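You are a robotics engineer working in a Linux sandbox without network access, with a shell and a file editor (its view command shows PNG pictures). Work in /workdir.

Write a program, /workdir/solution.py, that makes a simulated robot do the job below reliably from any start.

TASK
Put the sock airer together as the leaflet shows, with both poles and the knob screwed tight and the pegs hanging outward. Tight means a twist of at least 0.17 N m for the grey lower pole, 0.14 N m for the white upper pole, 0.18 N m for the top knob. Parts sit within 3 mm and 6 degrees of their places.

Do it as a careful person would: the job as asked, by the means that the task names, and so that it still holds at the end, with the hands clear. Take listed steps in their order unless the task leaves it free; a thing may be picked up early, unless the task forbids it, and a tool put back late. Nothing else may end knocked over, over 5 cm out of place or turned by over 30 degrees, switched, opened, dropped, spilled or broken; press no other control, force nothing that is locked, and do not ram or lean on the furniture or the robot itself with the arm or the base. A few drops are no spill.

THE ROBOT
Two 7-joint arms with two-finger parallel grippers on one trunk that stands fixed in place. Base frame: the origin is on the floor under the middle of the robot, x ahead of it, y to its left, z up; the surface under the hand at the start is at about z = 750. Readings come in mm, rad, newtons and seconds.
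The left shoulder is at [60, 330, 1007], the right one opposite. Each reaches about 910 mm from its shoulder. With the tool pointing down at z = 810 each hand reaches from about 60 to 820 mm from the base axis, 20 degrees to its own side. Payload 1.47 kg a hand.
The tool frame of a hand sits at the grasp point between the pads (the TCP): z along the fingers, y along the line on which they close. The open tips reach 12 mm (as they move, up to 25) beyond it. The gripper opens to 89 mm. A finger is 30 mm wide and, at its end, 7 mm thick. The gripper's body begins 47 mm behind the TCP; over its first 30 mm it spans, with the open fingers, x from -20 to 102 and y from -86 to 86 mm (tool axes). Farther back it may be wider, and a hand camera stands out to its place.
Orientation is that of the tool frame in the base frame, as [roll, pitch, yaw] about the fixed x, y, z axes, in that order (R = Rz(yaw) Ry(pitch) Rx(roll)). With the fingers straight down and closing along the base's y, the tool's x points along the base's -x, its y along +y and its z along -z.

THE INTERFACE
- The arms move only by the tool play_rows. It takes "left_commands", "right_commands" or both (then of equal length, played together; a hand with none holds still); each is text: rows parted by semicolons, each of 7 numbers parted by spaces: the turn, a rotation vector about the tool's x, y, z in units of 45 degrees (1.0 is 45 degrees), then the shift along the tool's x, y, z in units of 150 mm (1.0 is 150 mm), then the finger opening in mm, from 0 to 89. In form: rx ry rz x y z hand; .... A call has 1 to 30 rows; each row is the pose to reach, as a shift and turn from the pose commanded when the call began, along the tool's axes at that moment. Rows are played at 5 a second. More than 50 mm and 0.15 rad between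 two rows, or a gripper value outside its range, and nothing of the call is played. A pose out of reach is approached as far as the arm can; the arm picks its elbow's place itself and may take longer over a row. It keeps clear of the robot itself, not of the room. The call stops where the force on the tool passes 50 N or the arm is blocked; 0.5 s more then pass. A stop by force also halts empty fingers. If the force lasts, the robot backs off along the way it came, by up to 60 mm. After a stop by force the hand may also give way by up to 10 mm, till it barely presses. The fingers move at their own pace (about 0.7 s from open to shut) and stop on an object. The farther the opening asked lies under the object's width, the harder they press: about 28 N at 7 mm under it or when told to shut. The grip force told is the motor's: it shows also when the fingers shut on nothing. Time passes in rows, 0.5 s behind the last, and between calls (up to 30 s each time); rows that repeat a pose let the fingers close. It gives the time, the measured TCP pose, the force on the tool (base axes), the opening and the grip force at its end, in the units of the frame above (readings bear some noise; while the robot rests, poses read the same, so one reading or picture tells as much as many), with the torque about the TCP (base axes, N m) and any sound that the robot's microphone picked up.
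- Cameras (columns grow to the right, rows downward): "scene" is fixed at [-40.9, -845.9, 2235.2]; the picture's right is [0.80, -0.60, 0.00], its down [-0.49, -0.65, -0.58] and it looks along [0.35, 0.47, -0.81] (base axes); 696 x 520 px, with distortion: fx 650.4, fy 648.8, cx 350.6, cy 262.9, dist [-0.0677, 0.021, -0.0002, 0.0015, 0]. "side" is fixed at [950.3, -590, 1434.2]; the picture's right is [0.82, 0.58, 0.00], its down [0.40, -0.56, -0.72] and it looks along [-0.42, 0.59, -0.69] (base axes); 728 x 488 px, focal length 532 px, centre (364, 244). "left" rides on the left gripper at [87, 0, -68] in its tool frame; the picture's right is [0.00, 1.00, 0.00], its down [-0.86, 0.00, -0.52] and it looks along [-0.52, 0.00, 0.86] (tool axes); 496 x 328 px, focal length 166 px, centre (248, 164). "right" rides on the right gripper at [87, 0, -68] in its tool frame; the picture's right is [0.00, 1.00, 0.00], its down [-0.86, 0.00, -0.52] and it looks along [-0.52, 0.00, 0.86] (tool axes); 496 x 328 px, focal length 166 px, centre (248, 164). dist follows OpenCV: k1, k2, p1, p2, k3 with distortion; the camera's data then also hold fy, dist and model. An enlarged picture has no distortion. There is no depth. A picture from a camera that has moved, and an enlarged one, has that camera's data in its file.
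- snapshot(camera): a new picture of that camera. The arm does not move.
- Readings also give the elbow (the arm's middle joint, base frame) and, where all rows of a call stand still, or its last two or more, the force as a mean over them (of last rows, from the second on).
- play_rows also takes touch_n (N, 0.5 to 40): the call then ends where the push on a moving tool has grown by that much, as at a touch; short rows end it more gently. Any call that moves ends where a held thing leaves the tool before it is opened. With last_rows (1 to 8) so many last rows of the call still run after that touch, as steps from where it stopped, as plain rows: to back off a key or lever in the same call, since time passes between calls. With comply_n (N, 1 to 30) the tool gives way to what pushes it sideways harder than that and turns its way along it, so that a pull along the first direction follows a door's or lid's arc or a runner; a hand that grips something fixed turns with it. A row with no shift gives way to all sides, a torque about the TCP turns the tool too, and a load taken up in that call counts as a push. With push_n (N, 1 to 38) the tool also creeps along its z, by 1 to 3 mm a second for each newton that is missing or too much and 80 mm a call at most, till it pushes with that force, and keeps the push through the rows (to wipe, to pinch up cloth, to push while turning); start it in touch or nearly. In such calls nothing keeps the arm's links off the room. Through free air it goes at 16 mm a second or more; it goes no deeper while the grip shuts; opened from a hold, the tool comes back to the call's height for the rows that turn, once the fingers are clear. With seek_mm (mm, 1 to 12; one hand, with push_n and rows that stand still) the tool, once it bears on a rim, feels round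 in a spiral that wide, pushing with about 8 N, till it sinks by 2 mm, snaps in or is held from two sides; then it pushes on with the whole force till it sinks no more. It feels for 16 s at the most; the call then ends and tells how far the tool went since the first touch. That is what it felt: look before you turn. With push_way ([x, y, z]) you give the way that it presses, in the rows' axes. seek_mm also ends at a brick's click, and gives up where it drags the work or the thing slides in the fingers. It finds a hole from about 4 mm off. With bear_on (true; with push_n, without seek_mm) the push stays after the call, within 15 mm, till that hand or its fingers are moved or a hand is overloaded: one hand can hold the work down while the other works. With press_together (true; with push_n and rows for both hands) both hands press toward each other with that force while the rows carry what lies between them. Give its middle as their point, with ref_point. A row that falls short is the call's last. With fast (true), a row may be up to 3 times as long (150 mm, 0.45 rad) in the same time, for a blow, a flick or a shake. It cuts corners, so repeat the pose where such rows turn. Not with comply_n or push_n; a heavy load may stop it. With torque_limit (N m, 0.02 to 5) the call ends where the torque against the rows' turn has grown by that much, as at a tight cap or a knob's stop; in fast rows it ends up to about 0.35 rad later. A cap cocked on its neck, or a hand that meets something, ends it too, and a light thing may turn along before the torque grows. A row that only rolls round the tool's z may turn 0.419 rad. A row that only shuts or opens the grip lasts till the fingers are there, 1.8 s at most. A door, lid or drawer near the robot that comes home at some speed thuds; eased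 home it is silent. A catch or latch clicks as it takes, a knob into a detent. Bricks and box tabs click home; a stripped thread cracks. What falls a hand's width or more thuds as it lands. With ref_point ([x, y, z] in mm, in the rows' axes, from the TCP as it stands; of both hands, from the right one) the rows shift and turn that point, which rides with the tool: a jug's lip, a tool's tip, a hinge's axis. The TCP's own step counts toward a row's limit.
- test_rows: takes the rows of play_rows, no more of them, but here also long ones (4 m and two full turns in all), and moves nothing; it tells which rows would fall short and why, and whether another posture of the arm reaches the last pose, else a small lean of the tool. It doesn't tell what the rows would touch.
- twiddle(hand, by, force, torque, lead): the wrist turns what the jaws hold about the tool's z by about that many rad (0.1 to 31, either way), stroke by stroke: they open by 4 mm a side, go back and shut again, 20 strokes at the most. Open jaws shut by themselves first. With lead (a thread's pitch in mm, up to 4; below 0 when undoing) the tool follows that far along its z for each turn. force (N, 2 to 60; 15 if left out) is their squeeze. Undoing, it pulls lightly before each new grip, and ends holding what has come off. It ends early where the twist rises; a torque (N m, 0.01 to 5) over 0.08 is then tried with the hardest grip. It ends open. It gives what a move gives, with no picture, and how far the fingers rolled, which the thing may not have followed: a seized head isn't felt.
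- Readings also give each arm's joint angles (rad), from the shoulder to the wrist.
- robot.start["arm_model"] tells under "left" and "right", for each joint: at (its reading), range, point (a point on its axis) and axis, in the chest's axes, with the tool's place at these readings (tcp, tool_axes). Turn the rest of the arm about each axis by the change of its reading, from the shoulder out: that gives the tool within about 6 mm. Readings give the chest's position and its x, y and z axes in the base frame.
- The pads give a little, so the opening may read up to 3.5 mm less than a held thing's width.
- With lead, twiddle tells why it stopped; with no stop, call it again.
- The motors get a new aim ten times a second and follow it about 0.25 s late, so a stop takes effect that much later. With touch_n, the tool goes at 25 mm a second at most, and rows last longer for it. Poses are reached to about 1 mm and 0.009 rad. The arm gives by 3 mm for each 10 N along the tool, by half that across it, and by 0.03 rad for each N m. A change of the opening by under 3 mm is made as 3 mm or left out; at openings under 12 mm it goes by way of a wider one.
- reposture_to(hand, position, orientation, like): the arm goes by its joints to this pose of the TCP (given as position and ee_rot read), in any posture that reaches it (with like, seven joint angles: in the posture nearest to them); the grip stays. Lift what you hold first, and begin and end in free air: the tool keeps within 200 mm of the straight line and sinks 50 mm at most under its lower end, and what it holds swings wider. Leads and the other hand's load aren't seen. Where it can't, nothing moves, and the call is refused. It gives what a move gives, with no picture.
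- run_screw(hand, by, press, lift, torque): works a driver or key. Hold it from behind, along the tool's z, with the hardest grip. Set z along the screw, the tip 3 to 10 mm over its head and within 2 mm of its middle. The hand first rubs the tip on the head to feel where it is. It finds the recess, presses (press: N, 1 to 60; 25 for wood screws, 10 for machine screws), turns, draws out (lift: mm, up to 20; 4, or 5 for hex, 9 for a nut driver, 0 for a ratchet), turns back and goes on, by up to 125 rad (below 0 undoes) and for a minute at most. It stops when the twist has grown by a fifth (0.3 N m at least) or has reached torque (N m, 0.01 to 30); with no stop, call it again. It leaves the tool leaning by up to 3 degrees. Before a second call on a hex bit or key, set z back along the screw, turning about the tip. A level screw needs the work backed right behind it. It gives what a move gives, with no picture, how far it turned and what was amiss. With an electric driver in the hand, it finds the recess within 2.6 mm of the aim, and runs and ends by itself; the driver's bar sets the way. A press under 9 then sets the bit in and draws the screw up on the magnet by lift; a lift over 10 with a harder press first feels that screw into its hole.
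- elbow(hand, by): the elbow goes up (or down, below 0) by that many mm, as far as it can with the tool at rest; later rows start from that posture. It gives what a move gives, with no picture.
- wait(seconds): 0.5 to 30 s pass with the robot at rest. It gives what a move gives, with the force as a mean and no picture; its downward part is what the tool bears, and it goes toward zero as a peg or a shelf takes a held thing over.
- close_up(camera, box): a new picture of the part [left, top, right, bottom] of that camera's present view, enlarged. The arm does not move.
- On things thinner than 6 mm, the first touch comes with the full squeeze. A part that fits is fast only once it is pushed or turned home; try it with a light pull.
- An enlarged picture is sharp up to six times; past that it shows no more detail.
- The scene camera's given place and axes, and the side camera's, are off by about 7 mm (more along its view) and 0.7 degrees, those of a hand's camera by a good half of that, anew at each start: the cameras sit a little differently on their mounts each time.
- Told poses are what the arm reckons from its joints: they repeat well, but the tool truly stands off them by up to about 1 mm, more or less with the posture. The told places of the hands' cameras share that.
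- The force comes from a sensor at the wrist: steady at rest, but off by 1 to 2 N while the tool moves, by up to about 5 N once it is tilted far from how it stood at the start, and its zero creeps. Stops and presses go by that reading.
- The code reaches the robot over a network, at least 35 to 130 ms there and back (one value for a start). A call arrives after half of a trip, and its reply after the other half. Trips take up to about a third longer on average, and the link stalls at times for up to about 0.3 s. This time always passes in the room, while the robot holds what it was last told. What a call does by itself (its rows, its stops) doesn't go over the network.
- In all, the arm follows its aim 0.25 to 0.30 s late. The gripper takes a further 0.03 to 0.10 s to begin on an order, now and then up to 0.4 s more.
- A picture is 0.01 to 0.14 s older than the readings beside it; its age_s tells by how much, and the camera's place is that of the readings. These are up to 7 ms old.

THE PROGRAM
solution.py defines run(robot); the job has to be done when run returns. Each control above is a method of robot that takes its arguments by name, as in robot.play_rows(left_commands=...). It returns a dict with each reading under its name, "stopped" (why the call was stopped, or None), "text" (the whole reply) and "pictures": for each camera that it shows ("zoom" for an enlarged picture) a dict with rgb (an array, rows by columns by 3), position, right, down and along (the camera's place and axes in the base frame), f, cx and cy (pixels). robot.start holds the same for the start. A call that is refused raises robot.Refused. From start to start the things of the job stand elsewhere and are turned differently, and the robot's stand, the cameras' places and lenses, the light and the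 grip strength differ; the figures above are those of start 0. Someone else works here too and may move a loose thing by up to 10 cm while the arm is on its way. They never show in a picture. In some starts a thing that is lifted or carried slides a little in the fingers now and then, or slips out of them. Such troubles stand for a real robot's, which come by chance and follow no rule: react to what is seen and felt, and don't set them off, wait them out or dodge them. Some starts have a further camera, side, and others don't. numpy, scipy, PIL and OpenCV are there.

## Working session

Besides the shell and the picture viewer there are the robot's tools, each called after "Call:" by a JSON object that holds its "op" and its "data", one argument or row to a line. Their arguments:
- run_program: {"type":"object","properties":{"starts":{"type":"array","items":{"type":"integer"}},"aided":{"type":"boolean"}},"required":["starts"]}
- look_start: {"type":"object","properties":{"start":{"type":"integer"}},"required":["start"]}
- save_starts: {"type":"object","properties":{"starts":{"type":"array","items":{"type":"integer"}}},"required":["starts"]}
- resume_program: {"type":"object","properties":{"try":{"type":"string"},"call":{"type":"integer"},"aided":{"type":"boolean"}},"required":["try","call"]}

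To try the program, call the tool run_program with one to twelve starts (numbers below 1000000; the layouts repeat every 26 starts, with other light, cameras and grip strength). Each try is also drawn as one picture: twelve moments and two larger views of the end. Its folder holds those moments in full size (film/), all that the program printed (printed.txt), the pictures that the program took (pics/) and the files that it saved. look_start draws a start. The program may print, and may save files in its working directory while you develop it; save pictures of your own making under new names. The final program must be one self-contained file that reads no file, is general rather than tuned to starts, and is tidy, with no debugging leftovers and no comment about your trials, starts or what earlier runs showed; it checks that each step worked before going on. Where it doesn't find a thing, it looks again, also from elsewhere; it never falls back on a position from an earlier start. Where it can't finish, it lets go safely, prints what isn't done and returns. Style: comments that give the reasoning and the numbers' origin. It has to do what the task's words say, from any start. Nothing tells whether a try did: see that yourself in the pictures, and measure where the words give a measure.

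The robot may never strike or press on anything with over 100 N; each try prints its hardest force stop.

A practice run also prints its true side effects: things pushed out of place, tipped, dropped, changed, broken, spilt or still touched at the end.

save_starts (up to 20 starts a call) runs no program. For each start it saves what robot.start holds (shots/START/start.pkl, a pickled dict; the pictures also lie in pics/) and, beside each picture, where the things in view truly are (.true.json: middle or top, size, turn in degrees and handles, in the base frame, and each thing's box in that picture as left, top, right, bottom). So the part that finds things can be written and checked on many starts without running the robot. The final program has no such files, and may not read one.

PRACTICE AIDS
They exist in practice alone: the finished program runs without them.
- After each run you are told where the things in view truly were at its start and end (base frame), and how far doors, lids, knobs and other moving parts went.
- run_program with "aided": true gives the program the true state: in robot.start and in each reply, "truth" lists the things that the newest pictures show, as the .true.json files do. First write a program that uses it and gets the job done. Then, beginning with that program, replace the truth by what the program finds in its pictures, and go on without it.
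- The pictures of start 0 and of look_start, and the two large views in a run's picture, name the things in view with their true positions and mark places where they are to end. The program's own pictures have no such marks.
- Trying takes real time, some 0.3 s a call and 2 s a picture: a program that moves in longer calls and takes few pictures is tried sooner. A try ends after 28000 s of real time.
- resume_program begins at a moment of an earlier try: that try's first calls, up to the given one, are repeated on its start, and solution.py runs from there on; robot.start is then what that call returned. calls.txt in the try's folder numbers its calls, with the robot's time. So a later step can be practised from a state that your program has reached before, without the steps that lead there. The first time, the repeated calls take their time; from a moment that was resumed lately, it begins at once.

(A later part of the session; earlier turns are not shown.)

```bash
cd /workdir && N=70 W=230 ./rng 018_start10 979 1095
```

```text
979 p206 airer True T([418.03 -58.98 750.38] [-0. -0. 2.3]) 1 [0.0, 0.0, 0.0, 0.0, 0.0, 0.79, 0.0, 0.94, 0.0, 0.0, 0.0, 0.0, 0.0]
979 p206 INSPECT <peg [482.2 -160.2 935.8] tilt4.8 yaw-57.6 q0.92> 2 T([-0.22 0.06 0.28] [0.9 4.9 0.]) z 185.4 | true [0.1 -0.3 -0.5] -58.00 5
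979 p206 === SAVED peg4
979 p206 PICK right <peg [413.5 -420.6 758.8] tilt86.7 yaw18.0 q0.91> w 9.90 cost 0.92 True T([416.43 -399.99 790.92] [-131.6 84.9 7.]) 24 | true [0.2 0.3 0.3] 18.00 86
985 p207 hover 0.91 [0.41 0.56 0.22]
1008 p211 held 0.91 3 T([2.81 2.53 2.98] [1.5 5.6 -12.6])
1008 p211 FIT right peg [-60. 103.92 185.] T([322.41 42.62 916.75] [-128.4 -38.6 -87.3])
1024 p214 airer True T([422.06 -55.42 750.17] [-0. -0. 9.8]) 13 [0.09, 0.32, 0.2, 0.19, 0.34, 0.0, 0.57, 0.0, 0.06, 0.89, 0.69, 0.39, 0.38]
1024 p214 lined up 3 0.96 T([-0.13 -2.98 1.17] [0.4 0.6 -1.5]) base 0.96 T([0.17 -0.42 -0.06] [-0.2 -0.2 0.5]) 750.38
1032 p217 airer True T([423.74 -53.22 750.58] [-0. -0. 10.4]) 1 [0.69, 0.8, 0.86, 0.81, 0.88, 0.0, 0.96, 0.0, 0.0, 0.96, 0.9, 0.81, 0.0]
1032 p217 lined up 3 0.94 T([0.15 -3.37 0.99] [0.6 0.6 -1.5]) base 0.96 T([0.02 -0.23 -0.11] [-0.4 -0.2 0.1]) 750.47
1041 p217 proud [-0.03 0.78 12.01] [-1.2 0.3 0.1]
1042 p217 TROUBLE the peg does not go down
1045 p218 held 0.93 1 T([-0.11 0.25 -0.05] [-0.1 0. 0.])
1045 p218 FIT right peg [-120. 0. 185.] T([293.51 -104.6 917.4] [-74.8 -91.4 -49.8])
1061 p221 airer True T([423.14 -52.93 750.18] [-0. -0. 10.7]) 1 [0.67, 0.77, 0.89, 0.86, 0.86, 0.0, 0.95, 0.0, 0.93, 0.0, 0.93, 0.79, 0.0]
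1061 p221 lined up 3 0.94 T([0.36 -3.35 0.66] [0.5 0.3 -1.2]) base 0.94 T([-0.07 -0.01 -0.04] [0.3 -0.2 0.]) 750.27
1070 p221 proud [-0.03 0.34 15.07] [-2.9 -1.5 0.6]
1071 p221 TROUBLE the peg does not go down
1074 p222 held 0.93 1 T([-0.34 0.16 0.13] [-0.1 0. 0.])
1074 p222 FIT right peg [-120. 0. 185.] T([293.31 -104.94 917.28] [-74.7 -91.7 -50.])
1082 p225 airer True T([423.12 -53.14 750.09] [-0. -0. 10.8]) 1 [0.69, 0.77, 0.83, 0.86, 0.88, 0.0, 0.94, 0.0, 0.93, 0.0, 0.95, 0.82, 0.0]
1082 p225 lined up 3 0.94 T([0.09 -3.29 0.57] [0.8 0.2 -1.]) base 0.96 T([-0.19 -0.03 -0.02] [0.3 -0.3 -0.]) 750.23
1091 p225 proud [-0.32 -0.97 14.59] [-4.2 -1.3 2.]
1092 p225 TROUBLE the peg does not go down
1095 p226 held 0.93 1 T([-0.16 0.05 0.21] [-0. 0. -0.])
1095 p226 FIT right peg [-120. 0. 185.] T([293.71 -105.06 917.08] [-74.6 -91.5 -50.3])
```

```bash
cd /workdir && sed -n 236,300p src/g_survey.py; sed -n 1,32p src/h_handle.py
```

```text
        order = -1 if shape in (ARM, PEG) else 1        # those come from the right
        for aside, hand in itertools.product((0, -90), self.hands[::order]):
            self.take_stock(hand, [shape], self.overviews(hand, aside))
            if found():
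                return
        patches = lattice(self.rack.T[:2, 3] - (90, 140), self.board.T[:2, 3] + (190, 90), 160).reshape(-1, 2)
        for patch in sorted(patches, key=lambda patch: -order * patch[1]):
            self.look_for(shape, patch, 95)
            if found():
                return
        raise Impasse(f"the {shape.name} is nowhere to be seen")

    def lose(self, body):
        """Strikes a part from the scene, as it is not where it was thought to be."""
        note("LOST", body)  #DEV
        self.last_seen.append((body.shape, body.middle))
        self.loose, self.fitted = ([other for other in bodies if other is not body] for bodies in (self.loose, self.fitted))
        for hand in self.hands:
            hand.held = None if hand.held is body else hand.held

    def refit_airer(self, views, blockers=()):
        """Follows the airer, which may have slid a little, and its hub, which turns freely at first.
        It counts as there if one of its parts shows clearly. White edges are easily mistaken, while
        of the foot little but a dark stud on a dark ground shows under the dish."""
        blockers = [*blockers, *self.fitted, *self.held]
        wheel = [body for body in self.fitted if body.shape in (HUB, ARM)]
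        start, results = shift(z=TABLE_Z - self.airer.T[2, 3]) @ self.airer.T, []
        for yaw in sorted(range(-30, 31, 5), key=abs) if wheel else ():
            self.airer.T = start @ turn(yaw * DEG * Z)
            results.append((fit(wheel, views, {self.airer: FLAT}, (6, 4, 2, 1.5, 1), blockers) - abs(yaw) / 1000, self.airer.T))
            if results[-1][0] > (0.75 if wheel[2:] else 0.92):
                break
        self.airer.T = max(results, key=lambda result: result[0], default=(0, start))[1]
        parts = [body for body in self.fitted if body.shape is not PEG]
        fit(parts, views, {self.airer: FLAT}, FINE[3:] if wheel else FINE, blockers)
        found = any(body.quality > (0.4 if body.shape is FOOT else LIKELY if body.shape.tint == "white" else DOUBTFUL)
                    for body in parts)
        if not found:
            self.airer.T = start
        note("airer", found, self.airer.T, len(results), [round(float(b.quality), 2) for b in parts])  #DEV
        return found

    def find_airer(self):
        """Finds the airer anew by its foot, from high enough to clear it wherever it stands."""
        middle, far = self.airer.T[:3, 3], round(320 + self.fitted[-1].middle[2] - TABLE_Z)
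        for span, hand in itertools.product((130, 260), self.hands[::1 if middle[1] > 0 else -1]):
            views = self.look_round(hand.other if hand.held else hand, middle, span + 40, 3, far, self.fitted,
                                    leans=(12, 30), spread=30)
            if views:
                foot = find_flat(FOOT, views, middle[:2] - span, middle[:2] + span, step=4)
                self.airer.T = shift(*foot.T[:2, 3] - self.airer.T[:2, 3]) @ self.airer.T
                if self.refit_airer(views):
                    return
        self.airer.T = pose(middle, self.airer.T[:3, :3])
        raise Trouble("the airer is not to be seen")


# ----------------------------------------------------------------------------------------
# Handling: taking, passing and setting down.
# ----------------------------------------------------------------------------------------
HOVER = 45.0        # the last mm before a grasp are gone straight, by feel
TOUCH = 6.0         # N: well over the 1 to 2 N by which the force is off while the tool moves
EMPTY = 1.5         # mm: fingers that shut farther hold nothing, not even the dish's wall


def steps_of(way):
    """Points along a way, closer together than a finger is wide."""
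    return np.linspace(way, 0, int(norm(way) / 16) + 1, endpoint=False)


def confirmed(body, expected):
    """Whether a fit can be believed. A poor one can, if it has ended where the part was expected."""
    return body.quality > (0.4 if close(expected, body.T, 2, 0.04) else DOUBTFUL)


class Handling(Survey):
    def access(self, hand, T, width, ways, part=None, need=1.0, spares=(12, 7, 4), touching=False):
        """Whether the hand can shut on a part or open at T, coming and going along the ways.

        Gives the widest opening that is clear and the joints at the first way's far end, or None.
        """
        obstacles = [body for body in self.bodies if body is not part]
        shut = [Body(gripper(round(width)), pose(step) @ T) for way in ways for step in steps_of(way)]
        if not hand.chain.may_reach(T) or self.gap([Body(shut[0].shape, T), *shut], obstacles, 3, need) < need:
            return None
        for spare in spares:
            opening = min(WIDE_OPEN, round(width + 2 * spare))
            movers = [Body(gripper(opening), T @ shift(z=-back)) for back in (0, 10, 25, HOVER)]
            if self.gap(movers, obstacles + [part] * bool(part and not touching), 3, need) >= need:
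```

```bash
cd /workdir && N=75 W=210 ./rng 018_start10 1008 1071 all; ls runs/018_start10 runs/018_start10/film | head -40
```

```text
1008 p211 held 0.91 3 T([2.81 2.53 2.98] [1.5 5.6 -12.6])
1008 p211 FIT right peg [-60. 103.92 185.] T([322.41 42.62 916.75] [-128.4 -38.6 -87.3])
1009 p211 . l repo [424.5 262.6 1097.5] e [0.6 0.8 0.2] F [-0.2 -0.3 0.7] M [0.03 0.06 0.01] w 36.30 0.10
1010 p211 . l repo [350.1 439.7 1080.5] e [0.1 -0.3 0.5] F [0.5 0. 0.5] M [0.03 0.12 0.02] w 36.30 0.00
1011 p211 . r repo [486.3 -82.4 1060.1] e [-0.3 0.1 0.2] F [-0.1 0.1 -0.4] M [0. -0.03 -0.02] w 9.90 23.60
1012 p211 . r repo [460.6 -15.9 1052.6] e [-0.7 0. 0.3] F [0. -0.1 -0.1] M [0.03 0.01 -0.01] w 9.90 24.10
1013 p211 . r repo [325. 44. 970.4] e [2.6 1.4 8.7] F [3.5 -1.1 11.9] M [0.02 -0.29 0.01] w 9.90 24.00
1014 p211 . r play {'touch_n': 6.0} [323.7 46.8 968.7] e [0. 0. 0.] F [-0.4 -0.4 0.] M [0.03 0.01 -0.01] w 9.90 23.60 stopped in row 3 (right hand): TOUCH
1015 p211 . r play [324.3 46.5 976.8] e [0.6 -0.3 0.1] F [-0.1 -0.1 -0.2] M [0.03 0. -0.02] w 9.90 23.90
1016 p211 . r wait {'seconds': 0.5} [324.3 46.4 976.9] e [0.6 -0.4 0.2] F [-0.1 -0.1 -0.1] M [0.03 0. -0.02] w 9.90 24.00
1018 p212 . l repo [362.7 125.7 1054.1] e [0. 0.3 -0.2] F [0. -0.1 0.6] M [0.08 0.06 0.01] w 36.30 0.00
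1019 p212 . l wait {'seconds': 0.5} [362.7 125.4 1055.2] e [0. -0. 0.9] F [-0.1 -0.2 0.8] M [0.11 0.04 0.02] w 36.30 0.10
1021 p213 . l repo [405.4 86.1 1065.] e [-0.9 0.1 -0.] F [0. -0.1 0.8] M [0.1 0. 0.] w 36.30 0.00
1022 p213 . l repo [450.8 77. 1035.] e [-0.8 0.7 0.5] F [0.1 -0.2 0.9] M [0.1 -0.04 -0.01] w 36.30 0.10
1023 p213 . l wait {'seconds': 0.5} [450.8 77. 1034.8] e [-0.8 0.7 0.3] F [0. -0.1 0.9] M [0.08 -0.05 0.] w 36.30 0.00
1024 p214 airer True T([422.06 -55.42 750.17] [-0. -0. 9.8]) 13 [0.09, 0.32, 0.2, 0.19, 0.34, 0.0, 0.57, 0.0, 0.06, 0.89, 0.69, 0.39, 0.38]
1024 p214 lined up 3 0.96 T([-0.13 -2.98 1.17] [0.4 0.6 -1.5]) base 0.96 T([0.17 -0.42 -0.06] [-0.2 -0.2 0.5]) 750.38
1025 p214 . r play {'touch_n': 6.0} [313.5 33.3 942.] e [-0.2 0.5 0.6] F [-1.9 1.4 1.3] M [0.05 -0.01 0.04] w 9.90 23.80
1026 p214 . r wait {'seconds': 0.5} [313.6 33.2 942.] e [-0.1 0.4 0.6] F [-2.2 1.4 1.4] M [0.05 -0.02 0.03] w 9.90 23.60
1029 p216 . l repo [414.6 108.6 1049.1] e [0. -0.3 0.1] F [0.3 0. 1.] M [0.13 0. -0.02] w 36.30 0.00
1030 p216 . l repo [372.9 152. 1012.] e [0.1 -0.8 -0.3] F [0.1 0. 0.9] M [0.14 0.04 0.] w 36.30 0.00
1031 p216 . l wait {'seconds': 0.5} [372.9 151.8 1012.3] e [0.1 -1. -0.] F [0. 0.1 1.] M [0.14 0.03 0.] w 36.30 0.00
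1032 p217 airer True T([423.74 -53.22 750.58] [-0. -0. 10.4]) 1 [0.69, 0.8, 0.86, 0.81, 0.88, 0.0, 0.96, 0.0, 0.0, 0.96, 0.9, 0.81, 0.0]
1032 p217 lined up 3 0.94 T([0.15 -3.37 0.99] [0.6 0.6 -1.5]) base 0.96 T([0.02 -0.23 -0.11] [-0.4 -0.2 0.1]) 750.47
1033 p217 . r play {'touch_n': 6.0} [313.7 33.8 936.8] e [-0.2 1. 2.] F [-3. 3.1 2.5] M [0.08 -0.07 0.11] w 9.90 24.20
1034 p217 . r wait {'seconds': 0.5} [313.7 33.8 936.7] e [-0.2 1. 1.9] F [-2.9 3.1 2.5] M [0.07 -0.06 0.12] w 9.90 23.80
1035 p217 . r play {'touch_n': 6.0} [313.4 33.5 936.] e [-0.5 1.6 2.5] F [-2.3 3.6 2.4] M [0.06 -0.05 0.11] w 9.90 24.20
1036 p217 . r wait {'seconds': 0.5} [313.2 33.4 935.8] e [-0.7 1.5 2.3] F [-2.4 3.3 2.4] M [0.06 -0.05 0.11] w 9.90 24.20
1037 p217 . r play {'touch_n': 6.0} [313.4 33.3 935.7] e [-0.9 1.8 2.6] F [-3.7 4.2 2.5] M [0.07 -0.05 0.14] w 9.90 24.10
1038 p217 . r wait {'seconds': 0.5} [313.4 33.3 935.7] e [-0.9 1.8 2.6] F [-3.8 4.3 2.6] M [0.05 -0.05 0.12] w 9.90 23.70
1039 p217 . r play {'touch_n': 6.0} [313.3 33.4 935.7] e [-1.2 2.3 2.9] F [-4. 4.8 2.6] M [0.06 -0.06 0.15] w 9.90 23.90
1040 p217 . r wait {'seconds': 0.5} [313.2 33.3 935.7] e [-1.3 2.2 2.9] F [-4. 4.7 2.8] M [0.05 -0.04 0.15] w 9.90 23.80
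1041 p217 . r play {'touch_n': 3} [313.6 33.7 929.4] e [0. 0. 0.] F [-1.2 0.3 0.1] M [0.07 0. 0.03] w 9.90 24.40 stopped in row 10 (right hand): TOUCH
1041 p217 proud [-0.03 0.78 12.01] [-1.2 0.3 0.1]
1042 p217 . r play {'touch_n': 12} [314.3 34. 952.5] e [0.7 0.3 0.1] F [-0.1 -0.3 -0.1] M [0.04 0. 0.] w 9.90 23.50
1042 p217 TROUBLE the peg does not go down
1043 p217 . r play [314.1 34. 952.2] e [0.5 0.3 -0.2] F [-0.1 -0.2 -0.3] M [0.05 -0.01 0.] w 9.90 23.90
1044 p217 . r wait {'seconds': 0.5} [314.2 34. 952.2] e [0.6 0.3 -0.2] F [0. -0.3 -0.3] M [0.06 -0.01 0.01] w 9.90 23.50
1045 p218 held 0.93 1 T([-0.11 0.25 -0.05] [-0.1 0. 0.])
1045 p218 FIT right peg [-120. 0. 185.] T([293.51 -104.6 917.4] [-74.8 -91.4 -49.8])
1046 p218 . r repo [314.3 33.7 1002.7] e [0.1 -0.3 0.5] F [0. -0.4 -0.2] M [0.05 0. 0.02] w 9.90 23.60
1047 p218 . r repo [431.1 -77.5 1044.5] e [0.2 -0.5 0.3] F [0. -0.1 -0.2] M [0.02 0. 0.] w 9.90 23.50
1048 p218 . r repo [442.7 -220.8 1017.8] e [0.7 -0.6 0.2] F [0. 0.1 -0.1] M [0.01 0.01 -0.03] w 9.90 24.40
1049 p218 . r repo [361.1 -263.9 973.6] e [-0.1 0.2 0.5] F [0.1 -0.2 -0.4] M [0.04 0.01 -0.01] w 9.90 23.90
1050 p218 . r repo [293. -188.4 1000.5] e [-0.3 -0.6 0.4] F [0.2 -0.4 -0.6] M [0.09 0.04 -0.02] w 9.90 23.40
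1051 p218 . r repo [293.4 -105.1 1142.7] e [-0.1 -0.5 0.3] F [0. -0.4 -0.3] M [0.07 0.01 -0.03] w 9.90 23.60
1052 p218 . r repo [293.2 -105. 962.2] e [-0.3 -0.4 -0.2] F [0. -0.3 -0.3] M [0.06 0.02 -0.01] w 9.90 24.10
1053 p218 . r play {'touch_n': 6.0} [292.7 -105. 941.8] e [-0.8 -0.4 0.4] F [-2.5 -1. 1.2] M [0.1 0.02 0.03] w 9.90 24.10
1054 p218 . r wait {'seconds': 0.5} [292.7 -104.5 941.9] e [-0.8 0.1 0.5] F [-2.5 -1. 1.] M [0.09 0.02 0.03] w 9.90 23.90
1056 p219 . l repo [324.6 26. 1034.3] e [0.4 -0.8 -0.3] F [0.2 0. 0.6] M [0.08 0.06 -0.02] w 36.30 0.10
1057 p219 . l wait {'seconds': 0.5} [324.5 26. 1034.3] e [0.3 -0.8 -0.3] F [0.1 -0.1 0.7] M [0.11 0.04 0.] w 36.30 0.00
1059 p220 . l repo [277.7 39.9 1012.5] e [0.1 -0.2 0.1] F [0. -0.2 0.7] M [0.13 0.02 0.01] w 36.30 0.20
1060 p220 . l wait {'seconds': 0.5} [277.7 39.8 1012.4] e [0.1 -0.3 -0.] F [0. -0.3 0.8] M [0.15 0.02 0.] w 36.30 0.20
1061 p221 airer True T([423.14 -52.93 750.18] [-0. -0. 10.7]) 1 [0.67, 0.77, 0.89, 0.86, 0.86, 0.0, 0.95, 0.0, 0.93, 0.0, 0.93, 0.79, 0.0]
1061 p221 lined up 3 0.94 T([0.36 -3.35 0.66] [0.5 0.3 -1.2]) base 0.94 T([-0.07 -0.01 -0.04] [0.3 -0.2 0.]) 750.27
1062 p221 . r play {'touch_n': 6.0} [293.3 -105.4 936.] e [-0.8 -0.3 0.8] F [-2.9 -0.9 1.4] M [0.13 0. 0.04] w 9.90 23.80
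1063 p221 . r wait {'seconds': 0.5} [293.4 -105.5 936.] e [-0.7 -0.4 0.8] F [-3.1 -1.1 1.6] M [0.12 0.01 0.05] w 9.90 23.90
1064 p221 . r play {'touch_n': 6.0} [293.5 -104.8 935.2] e [-1. -0.1 0.1] F [-2.7 -1.3 1.2] M [0.12 0.01 0.04] w 9.90 23.90
1065 p221 . r wait {'seconds': 0.5} [293.5 -104.7 935.2] e [-1. -0. 0.1] F [-2.8 -1.2 1.1] M [0.13 0.01 0.02] w 9.90 23.60
1066 p221 . r play {'touch_n': 6.0} [293.7 -105.4 935.9] e [-1. -0.4 0.2] F [-2.6 -0.9 -0.3] M [0.09 0.02 0.05] w 9.90 24.20
1067 p221 . r wait {'seconds': 0.5} [293.7 -105.5 935.9] e [-1. -0.5 0.2] F [-2.8 -1.1 -0.2] M [0.1 0.02 0.04] w 9.90 23.70
1068 p221 . r play {'touch_n': 6.0} [293.7 -105.3 935.8] e [-1. -0.7 0.2] F [-2.7 -1.6 0.1] M [0.09 0.02 0.03] w 9.90 23.80
1069 p221 . r wait {'seconds': 0.5} [293.6 -105.1 935.8] e [-1.1 -0.5 0.2] F [-2.6 -1.2 0.1] M [0.09 0.02 0.04] w 9.90 23.60
1070 p221 . r play {'touch_n': 3} [293.7 -104.7 932.9] e [0. 0. 0.] F [-2.9 -1.5 0.6] M [0.11 0.01 0.04] w 9.90 23.80 stopped in row 5 (right hand): TOUCH
1070 p221 proud [-0.03 0.34 15.07] [-2.9 -1.5 0.6]
1071 p221 . r play {'touch_n': 12} [294.7 -104.1 953.3] e [1. 0.6 0.5] F [-0.1 -0.5 -0.4] M [0.09 0.01 -0.04] w 9.90 23.70
1071 p221 TROUBLE the peg does not go down
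runs/018_start10:
calls.txt
film
film.png
log.txt
pics
printed.txt
solution.py
state_arm1.pkl
state_arm2.pkl
state_arm3.pkl
state_arm4.pkl
state_arm5.pkl
state_arm6.pkl
state_dish1.pkl
state_grey1.pkl
state_hub1.pkl
state_knob1.pkl
state_lock1.pkl
state_peg4.pkl
state_peg5.pkl
state_peg6.pkl
state_survey.pkl
state_whit1.pkl
views.pkl

runs/018_start10/film:
00_0s.png
01_49s.png
02_94s.png
03_134s.png
04_254s.png
05_455s.png
06_763s.png
07_990s.png
08_1231s.png
09_1489s.png
10_1834s.png
11_2141s.png
```

```bash
cd /workdir && N=22 W=230 ./rng 018_start5 1053 1144; echo ...; N=50 W=230 ./rng 018_start5 1144 1182 all
```

```text
1053 p218 airer True T([461.3 -102.19 750.24] [-0. -0. -0.1]) 1 [0.0, 0.0, 0.0, 0.0, 0.0, 0.0, 0.0, 0.0, 0.85, 0.0, 0.9, 0.0, 0.0]
1053 p218 INSPECT <peg [400.4 -205.8 935.8] tilt4.9 yaw-120.4 q0.92> 2 T([0.31 -0.16 0.46] [-1.4 5. -0.1]) z 185.5 | true [0. -0.5 -0.5] -120.00 5
1053 p218 === SAVED peg5
1053 p218 PICK right <peg [418.4 -355.5 767.1] tilt85.7 yaw175.3 q0.92> w 9.90 cost 0.79 False T([400.04 -390.86 784.64] [-119.5 125.1 -1.6]) 18 | true [-1.2 -0.4 -0.5] 176.00 86
1059 p219 hover 0.93 [-0.07 -0.02 -0.04]
1064 p219 LOST <peg [418.3 -355.5 767.] tilt85.8 yaw175.4 q0.93>
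1064 p219 TROUBLE the fingers shut to 0.0 mm at the peg
1072 p222 found <peg [419.7 -354.7 766.5] tilt86.1 yaw175.8 q0.88> | true [-0.5 -0.1 -0.2] 176.00 86
1072 p222 PICK right <peg [419.7 -354.7 766.5] tilt86.1 yaw175.8 q0.88> w 9.90 cost 0.95 True T([396.61 -380.33 783.28] [120.3 100.2 -2.3]) 18 | true [-0.5 -0.1 -0.2] 176.00 86
1079 p223 hover 0.92 [-0.27 -0.13 0.26]
1099 p227 held 0.89 3 T([-2. -2.45 -1.49] [-0. -2.9 6.])
1099 p227 FIT right peg [60. 103.92 185.] T([504.8 29.09 910.83] [135.9 -32.1 91.5])
1112 p230 airer True T([461.03 -102.47 750.21] [-0. -0. -0.6]) 1 [0.73, 0.76, 0.95, 0.82, 0.94, 0.91, 0.93, 0.83, 0.94, 0.95, 0.4, 0.8, 0.73]
1112 p230 lined up 3 0.92 T([0.2 -2.03 -0.08] [-0.9 0.9 -3.3]) base 0.96 T([-0.04 0.04 -0.09] [-0.8 -0.1 -0.2]) 750.16
1117 p230 proud [0.69 -0.18 11.17] [-2. -1.4 0.2]
1118 p230 TROUBLE the peg does not go down
1121 p231 held 0.93 1 T([-0.7 0.28 -0.13] [-0.1 -0.4 0.])
1121 p231 FIT right peg [-60. 103.92 185.] T([369.36 2.4 910.75] [-131.6 -38.2 -86.])
1133 p234 airer True T([460.96 -102.94 750.31] [-0. -0. -0.3]) 1 [0.82, 0.79, 0.87, 0.93, 0.89, 0.0, 0.96, 0.0, 0.94, 0.65, 0.0, 0.66, 0.0]
1133 p234 lined up 3 0.94 T([-0.29 -2.25 -0.71] [-1.4 -0.3 -1.8]) base 0.97 T([0.19 0.01 -0.24] [-0.7 -0.3 -0.]) 750.16
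1142 p234 proud [0.73 0.59 15.12] [-1.9 1.1 -1.2]
1143 p234 TROUBLE the peg does not go down
...
1144 p234 . r play [369.6 2. 946.9] e [0.3 -0.4 0.8] F [-1.6 0.1 -1.5] M [0.09 -0.29 -0.12] w 9.90 24.20
1145 p234 . r wait {'seconds': 0.5} [369.6 2. 947.] e [0.3 -0.4 0.9] F [-1.5 0.2 -1.5] M [0.09 -0.28 -0.12] w 9.90 24.40
1146 p235 held 0.92 1 T([0.13 -0.03 0.14] [-0.1 0.2 0.])
1146 p235 FIT right peg [-120. 0. 185.] T([324.28 -130.55 911.16] [-85.3 -87.5 -55.5])
1147 p235 . r repo [356.4 8.8 1186.1] e [-0. -0.4 0.5] F [-2. 0.4 -1.6] M [0.12 -0.23 -0.18] w 9.90 24.30
1148 p235 . r repo [369.7 1.9 1126.1] e [0. -0.1 -0.8] F [-1.4 0.2 -1.6] M [0.1 -0.29 -0.11] w 9.90 23.60
1149 p235 . r repo [352.5 -138.5 1019.7] e [-0.7 -0.2 0.] F [-1. -0.1 -1.1] M [0.02 -0.23 0.03] w 9.90 24.40
1150 p235 . r repo [261.4 -198.6 945.8] e [-0.6 -0.3 0.1] F [-0.4 0.4 -0.8] M [-0.05 -0.08 0.04] w 9.90 24.10
1151 p235 . r repo [220.8 -155.5 931.1] e [-0. -0.5 0.4] F [-0.3 2.1 -1.4] M [-0.17 0.01 0.14] w 9.90 24.30
1152 p235 . r repo [324.2 -130.7 956.1] e [-0.1 -0.1 -0.1] F [-1. 2.3 -2.2] M [0.16 -0.07 -0.1] w 9.90 24.20
1153 p235 . r play {'touch_n': 6.0} [323.5 -130.4 935.5] e [-0.8 0.2 0.3] F [-2.4 2.2 -0.7] M [0.12 -0.07 -0.03] w 9.90 23.90
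1154 p235 . r wait {'seconds': 0.5} [323.7 -130.5 935.7] e [-0.6 0.1 0.5] F [-2.7 2.3 -1.2] M [0.1 -0.07 -0.03] w 9.90 24.20
1157 p237 . l repo [412.3 -34.4 1047.9] e [-0.2 0.4 -0.1] F [0.2 0.7 -1.3] M [-0.2 0.08 0.] w 36.50 0.10
1158 p237 . l repo [321. 6.7 1026.] e [-0.1 0.6 0.4] F [0. 0.7 -0.2] M [-0.1 0. -0.02] w 36.50 0.00
1159 p237 . l wait {'seconds': 0.5} [321.2 6.5 1026.] e [0.1 0.4 0.4] F [-0.1 0.7 -0.2] M [-0.09 0. -0.01] w 36.50 0.00
1160 p238 airer True T([461.17 -102.38 750.01] [-0. -0. -0.6]) 1 [0.72, 0.8, 0.92, 0.83, 0.83, 0.0, 0.97, 0.0, 0.94, 0.0, 0.86, 0.62, 0.0]
1160 p238 lined up 3 0.91 T([-0.14 -4.18 -1.67] [1.6 -0.3 -0.2]) base 0.94 T([0.22 -0. -0.25] [0.2 -0.3 0.1]) 749.91
1161 p238 . r play {'touch_n': 6.0} [323. -130.9 929.2] e [-1.3 0. 0.7] F [-4.1 3.4 -0.3] M [0.16 -0.1 -0.01] w 9.90 24.00
1162 p238 . r wait {'seconds': 0.5} [323. -131. 929.2] e [-1.3 -0.1 0.7] F [-4.3 3.3 -0.3] M [0.18 -0.11 -0.01] w 9.90 23.90
1163 p238 . r play {'touch_n': 6.0} [323.1 -131. 928.6] e [-1.8 -0.3 0.3] F [-4.9 3.2 0.6] M [0.17 -0.11 0.03] w 9.90 24.10
1164 p238 . r wait {'seconds': 0.5} [323.1 -131.1 928.5] e [-1.8 -0.4 0.2] F [-4.7 2.9 0.7] M [0.16 -0.1 0.06] w 9.90 23.70
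1165 p238 . r play {'touch_n': 6.0} [323.3 -130.6 928.6] e [-2.1 -0.3 -0.3] F [-5.8 1.3 0.2] M [0.16 -0.1 0.06] w 9.90 24.20
1166 p238 . r wait {'seconds': 0.5} [323.3 -130.5 928.6] e [-2.1 -0.2 -0.3] F [-5.9 1.6 0.3] M [0.15 -0.11 0.04] w 9.90 23.90
1167 p238 . r play {'touch_n': 6.0} [323.3 -130.5 928.8] e [-2.4 0.1 -0.5] F [-5.8 2. -1.8] M [0.13 -0.08 0.05] w 9.90 23.60
1168 p238 . r wait {'seconds': 0.5} [323.4 -130.5 928.8] e [-2.3 0.1 -0.5] F [-5.7 2.1 -1.5] M [0.09 -0.08 0.07] w 9.90 23.80
1169 p238 . r play {'touch_n': 3} [323.1 -130.5 928.2] e [0. 0. 0.] F [-4.6 2.7 0.] M [0.14 -0.1 0.05] w 9.90 24.20 stopped in row 3 (right hand): TOUCH
1169 p238 proud [-0.43 -0.64 17.16] [-4.6 2.7 0.]
1170 p238 . r play {'touch_n': 12} [326. -131.5 946.6] e [2.9 -1. 0.6] F [-1. 2.6 -1.5] M [0.07 -0.07 -0.13] w 9.90 23.70
1170 p238 TROUBLE the peg does not go down
1171 p238 . r play [325.8 -131.4 946.4] e [2.7 -0.9 0.4] F [-0.9 2.7 -1.5] M [0.06 -0.07 -0.11] w 9.90 23.30
1172 p238 . r wait {'seconds': 0.5} [325.8 -131.4 946.4] e [2.7 -0.9 0.4] F [-1. 2.6 -1.6] M [0.09 -0.07 -0.13] w 9.90 23.90
1173 p239 held 0.87 1 T([0.11 -0.02 0.13] [-0. 0.1 -0.])
1173 p239 PASS right peg to w 28.40 T([7.7 0. 26.35] [127.3 -127.3 0.]) True T([488.35 -129.91 1061.87] [-42. 49.2 158.5])
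1174 p239 . r repo [474.6 -168.7 1048.1] e [0. 0. 0.] F [-0.7 0.9 -1.2] M [0.02 -0.18 -0.1] w 0.00 19.50 stopped (right hand): the held thing left the tool
1174 p239 TROUBLE the right hand was stopped on its way: stopped (right hand): the held thing left the tool; the commanded pose is now the measured one
1175 p239 . r play [474.4 -168.7 1048.] e [-0.2 0. -0.1] F [-0.8 1. -1.1] M [0. -0.17 -0.11] w 0.00 19.70 heard: thud
1175 p239 LOST <peg [487.1 -131.1 1059.7] tilt43.8 yaw180.0 q0.87>
1176 p239 . r repo [465.6 -270.8 983.3] e [0.1 2.5 1.3] F [0.2 5.9 0.9] M [0.22 -0.17 -0.16] w 0.00 18.30 heard: thud
1177 p239 . r repo [472.8 -283.3 966.1] e [0. 0. 0.] F [-1.1 3.6 6.5] M [0.23 -0.1 -0.15] w 0.00 19.40 stopped (right hand): the force on the tool passed its limit at 50 N (the readings are from after the stop)
1177 p239 TROUBLE the right hand was stopped on its way: stopped (right hand): the force on the tool passed its limit at 50 N (the readings are from after the stop); the commanded pose is now the measured one
1177 p239 PICK right <peg [595.1 -391.5 765.2] tilt85.6 yaw-112.1 q0.78> w 9.90 cost 0.46 False T([615.2 -418.01 785.02] [-175.7 34.4 6.7]) 24 | true [1. 0.1 -0.3] -112.00 86
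1178 p239 . r play [474.4 -286.2 968.8] e [1.6 -2.9 2.7] F [-0.1 -1. 0.9] M [0.1 -0.15 -0.17] w 23.70 0.00
1179 p239 . r repo [522.6 -345.8 910.8] e [-0.3 -0.1 0.2] F [-0.6 1.6 -1.2] M [-0.1 -0.1 -0.01] w 24.00 0.00
1180 p239 . r repo [618.8 -420. 879.8] e [0.4 -0.7 -0.1] F [-0.5 0.8 -0.7] M [-0.12 -0.09 0.03] w 24.00 0.00
1181 p239 . r repo [618.7 -419.5 829.8] e [0.3 -0.2 -0.1] F [-0.4 1. -1.] M [-0.15 -0.07 0.04] w 24.00 0.10
1182 p239 . r wait {'seconds': 0.5} [618.7 -419.6 830.1] e [0.3 -0.3 0.2] F [-0.6 0.8 -0.6] M [-0.11 -0.11 0.04] w 24.00 0.10
```

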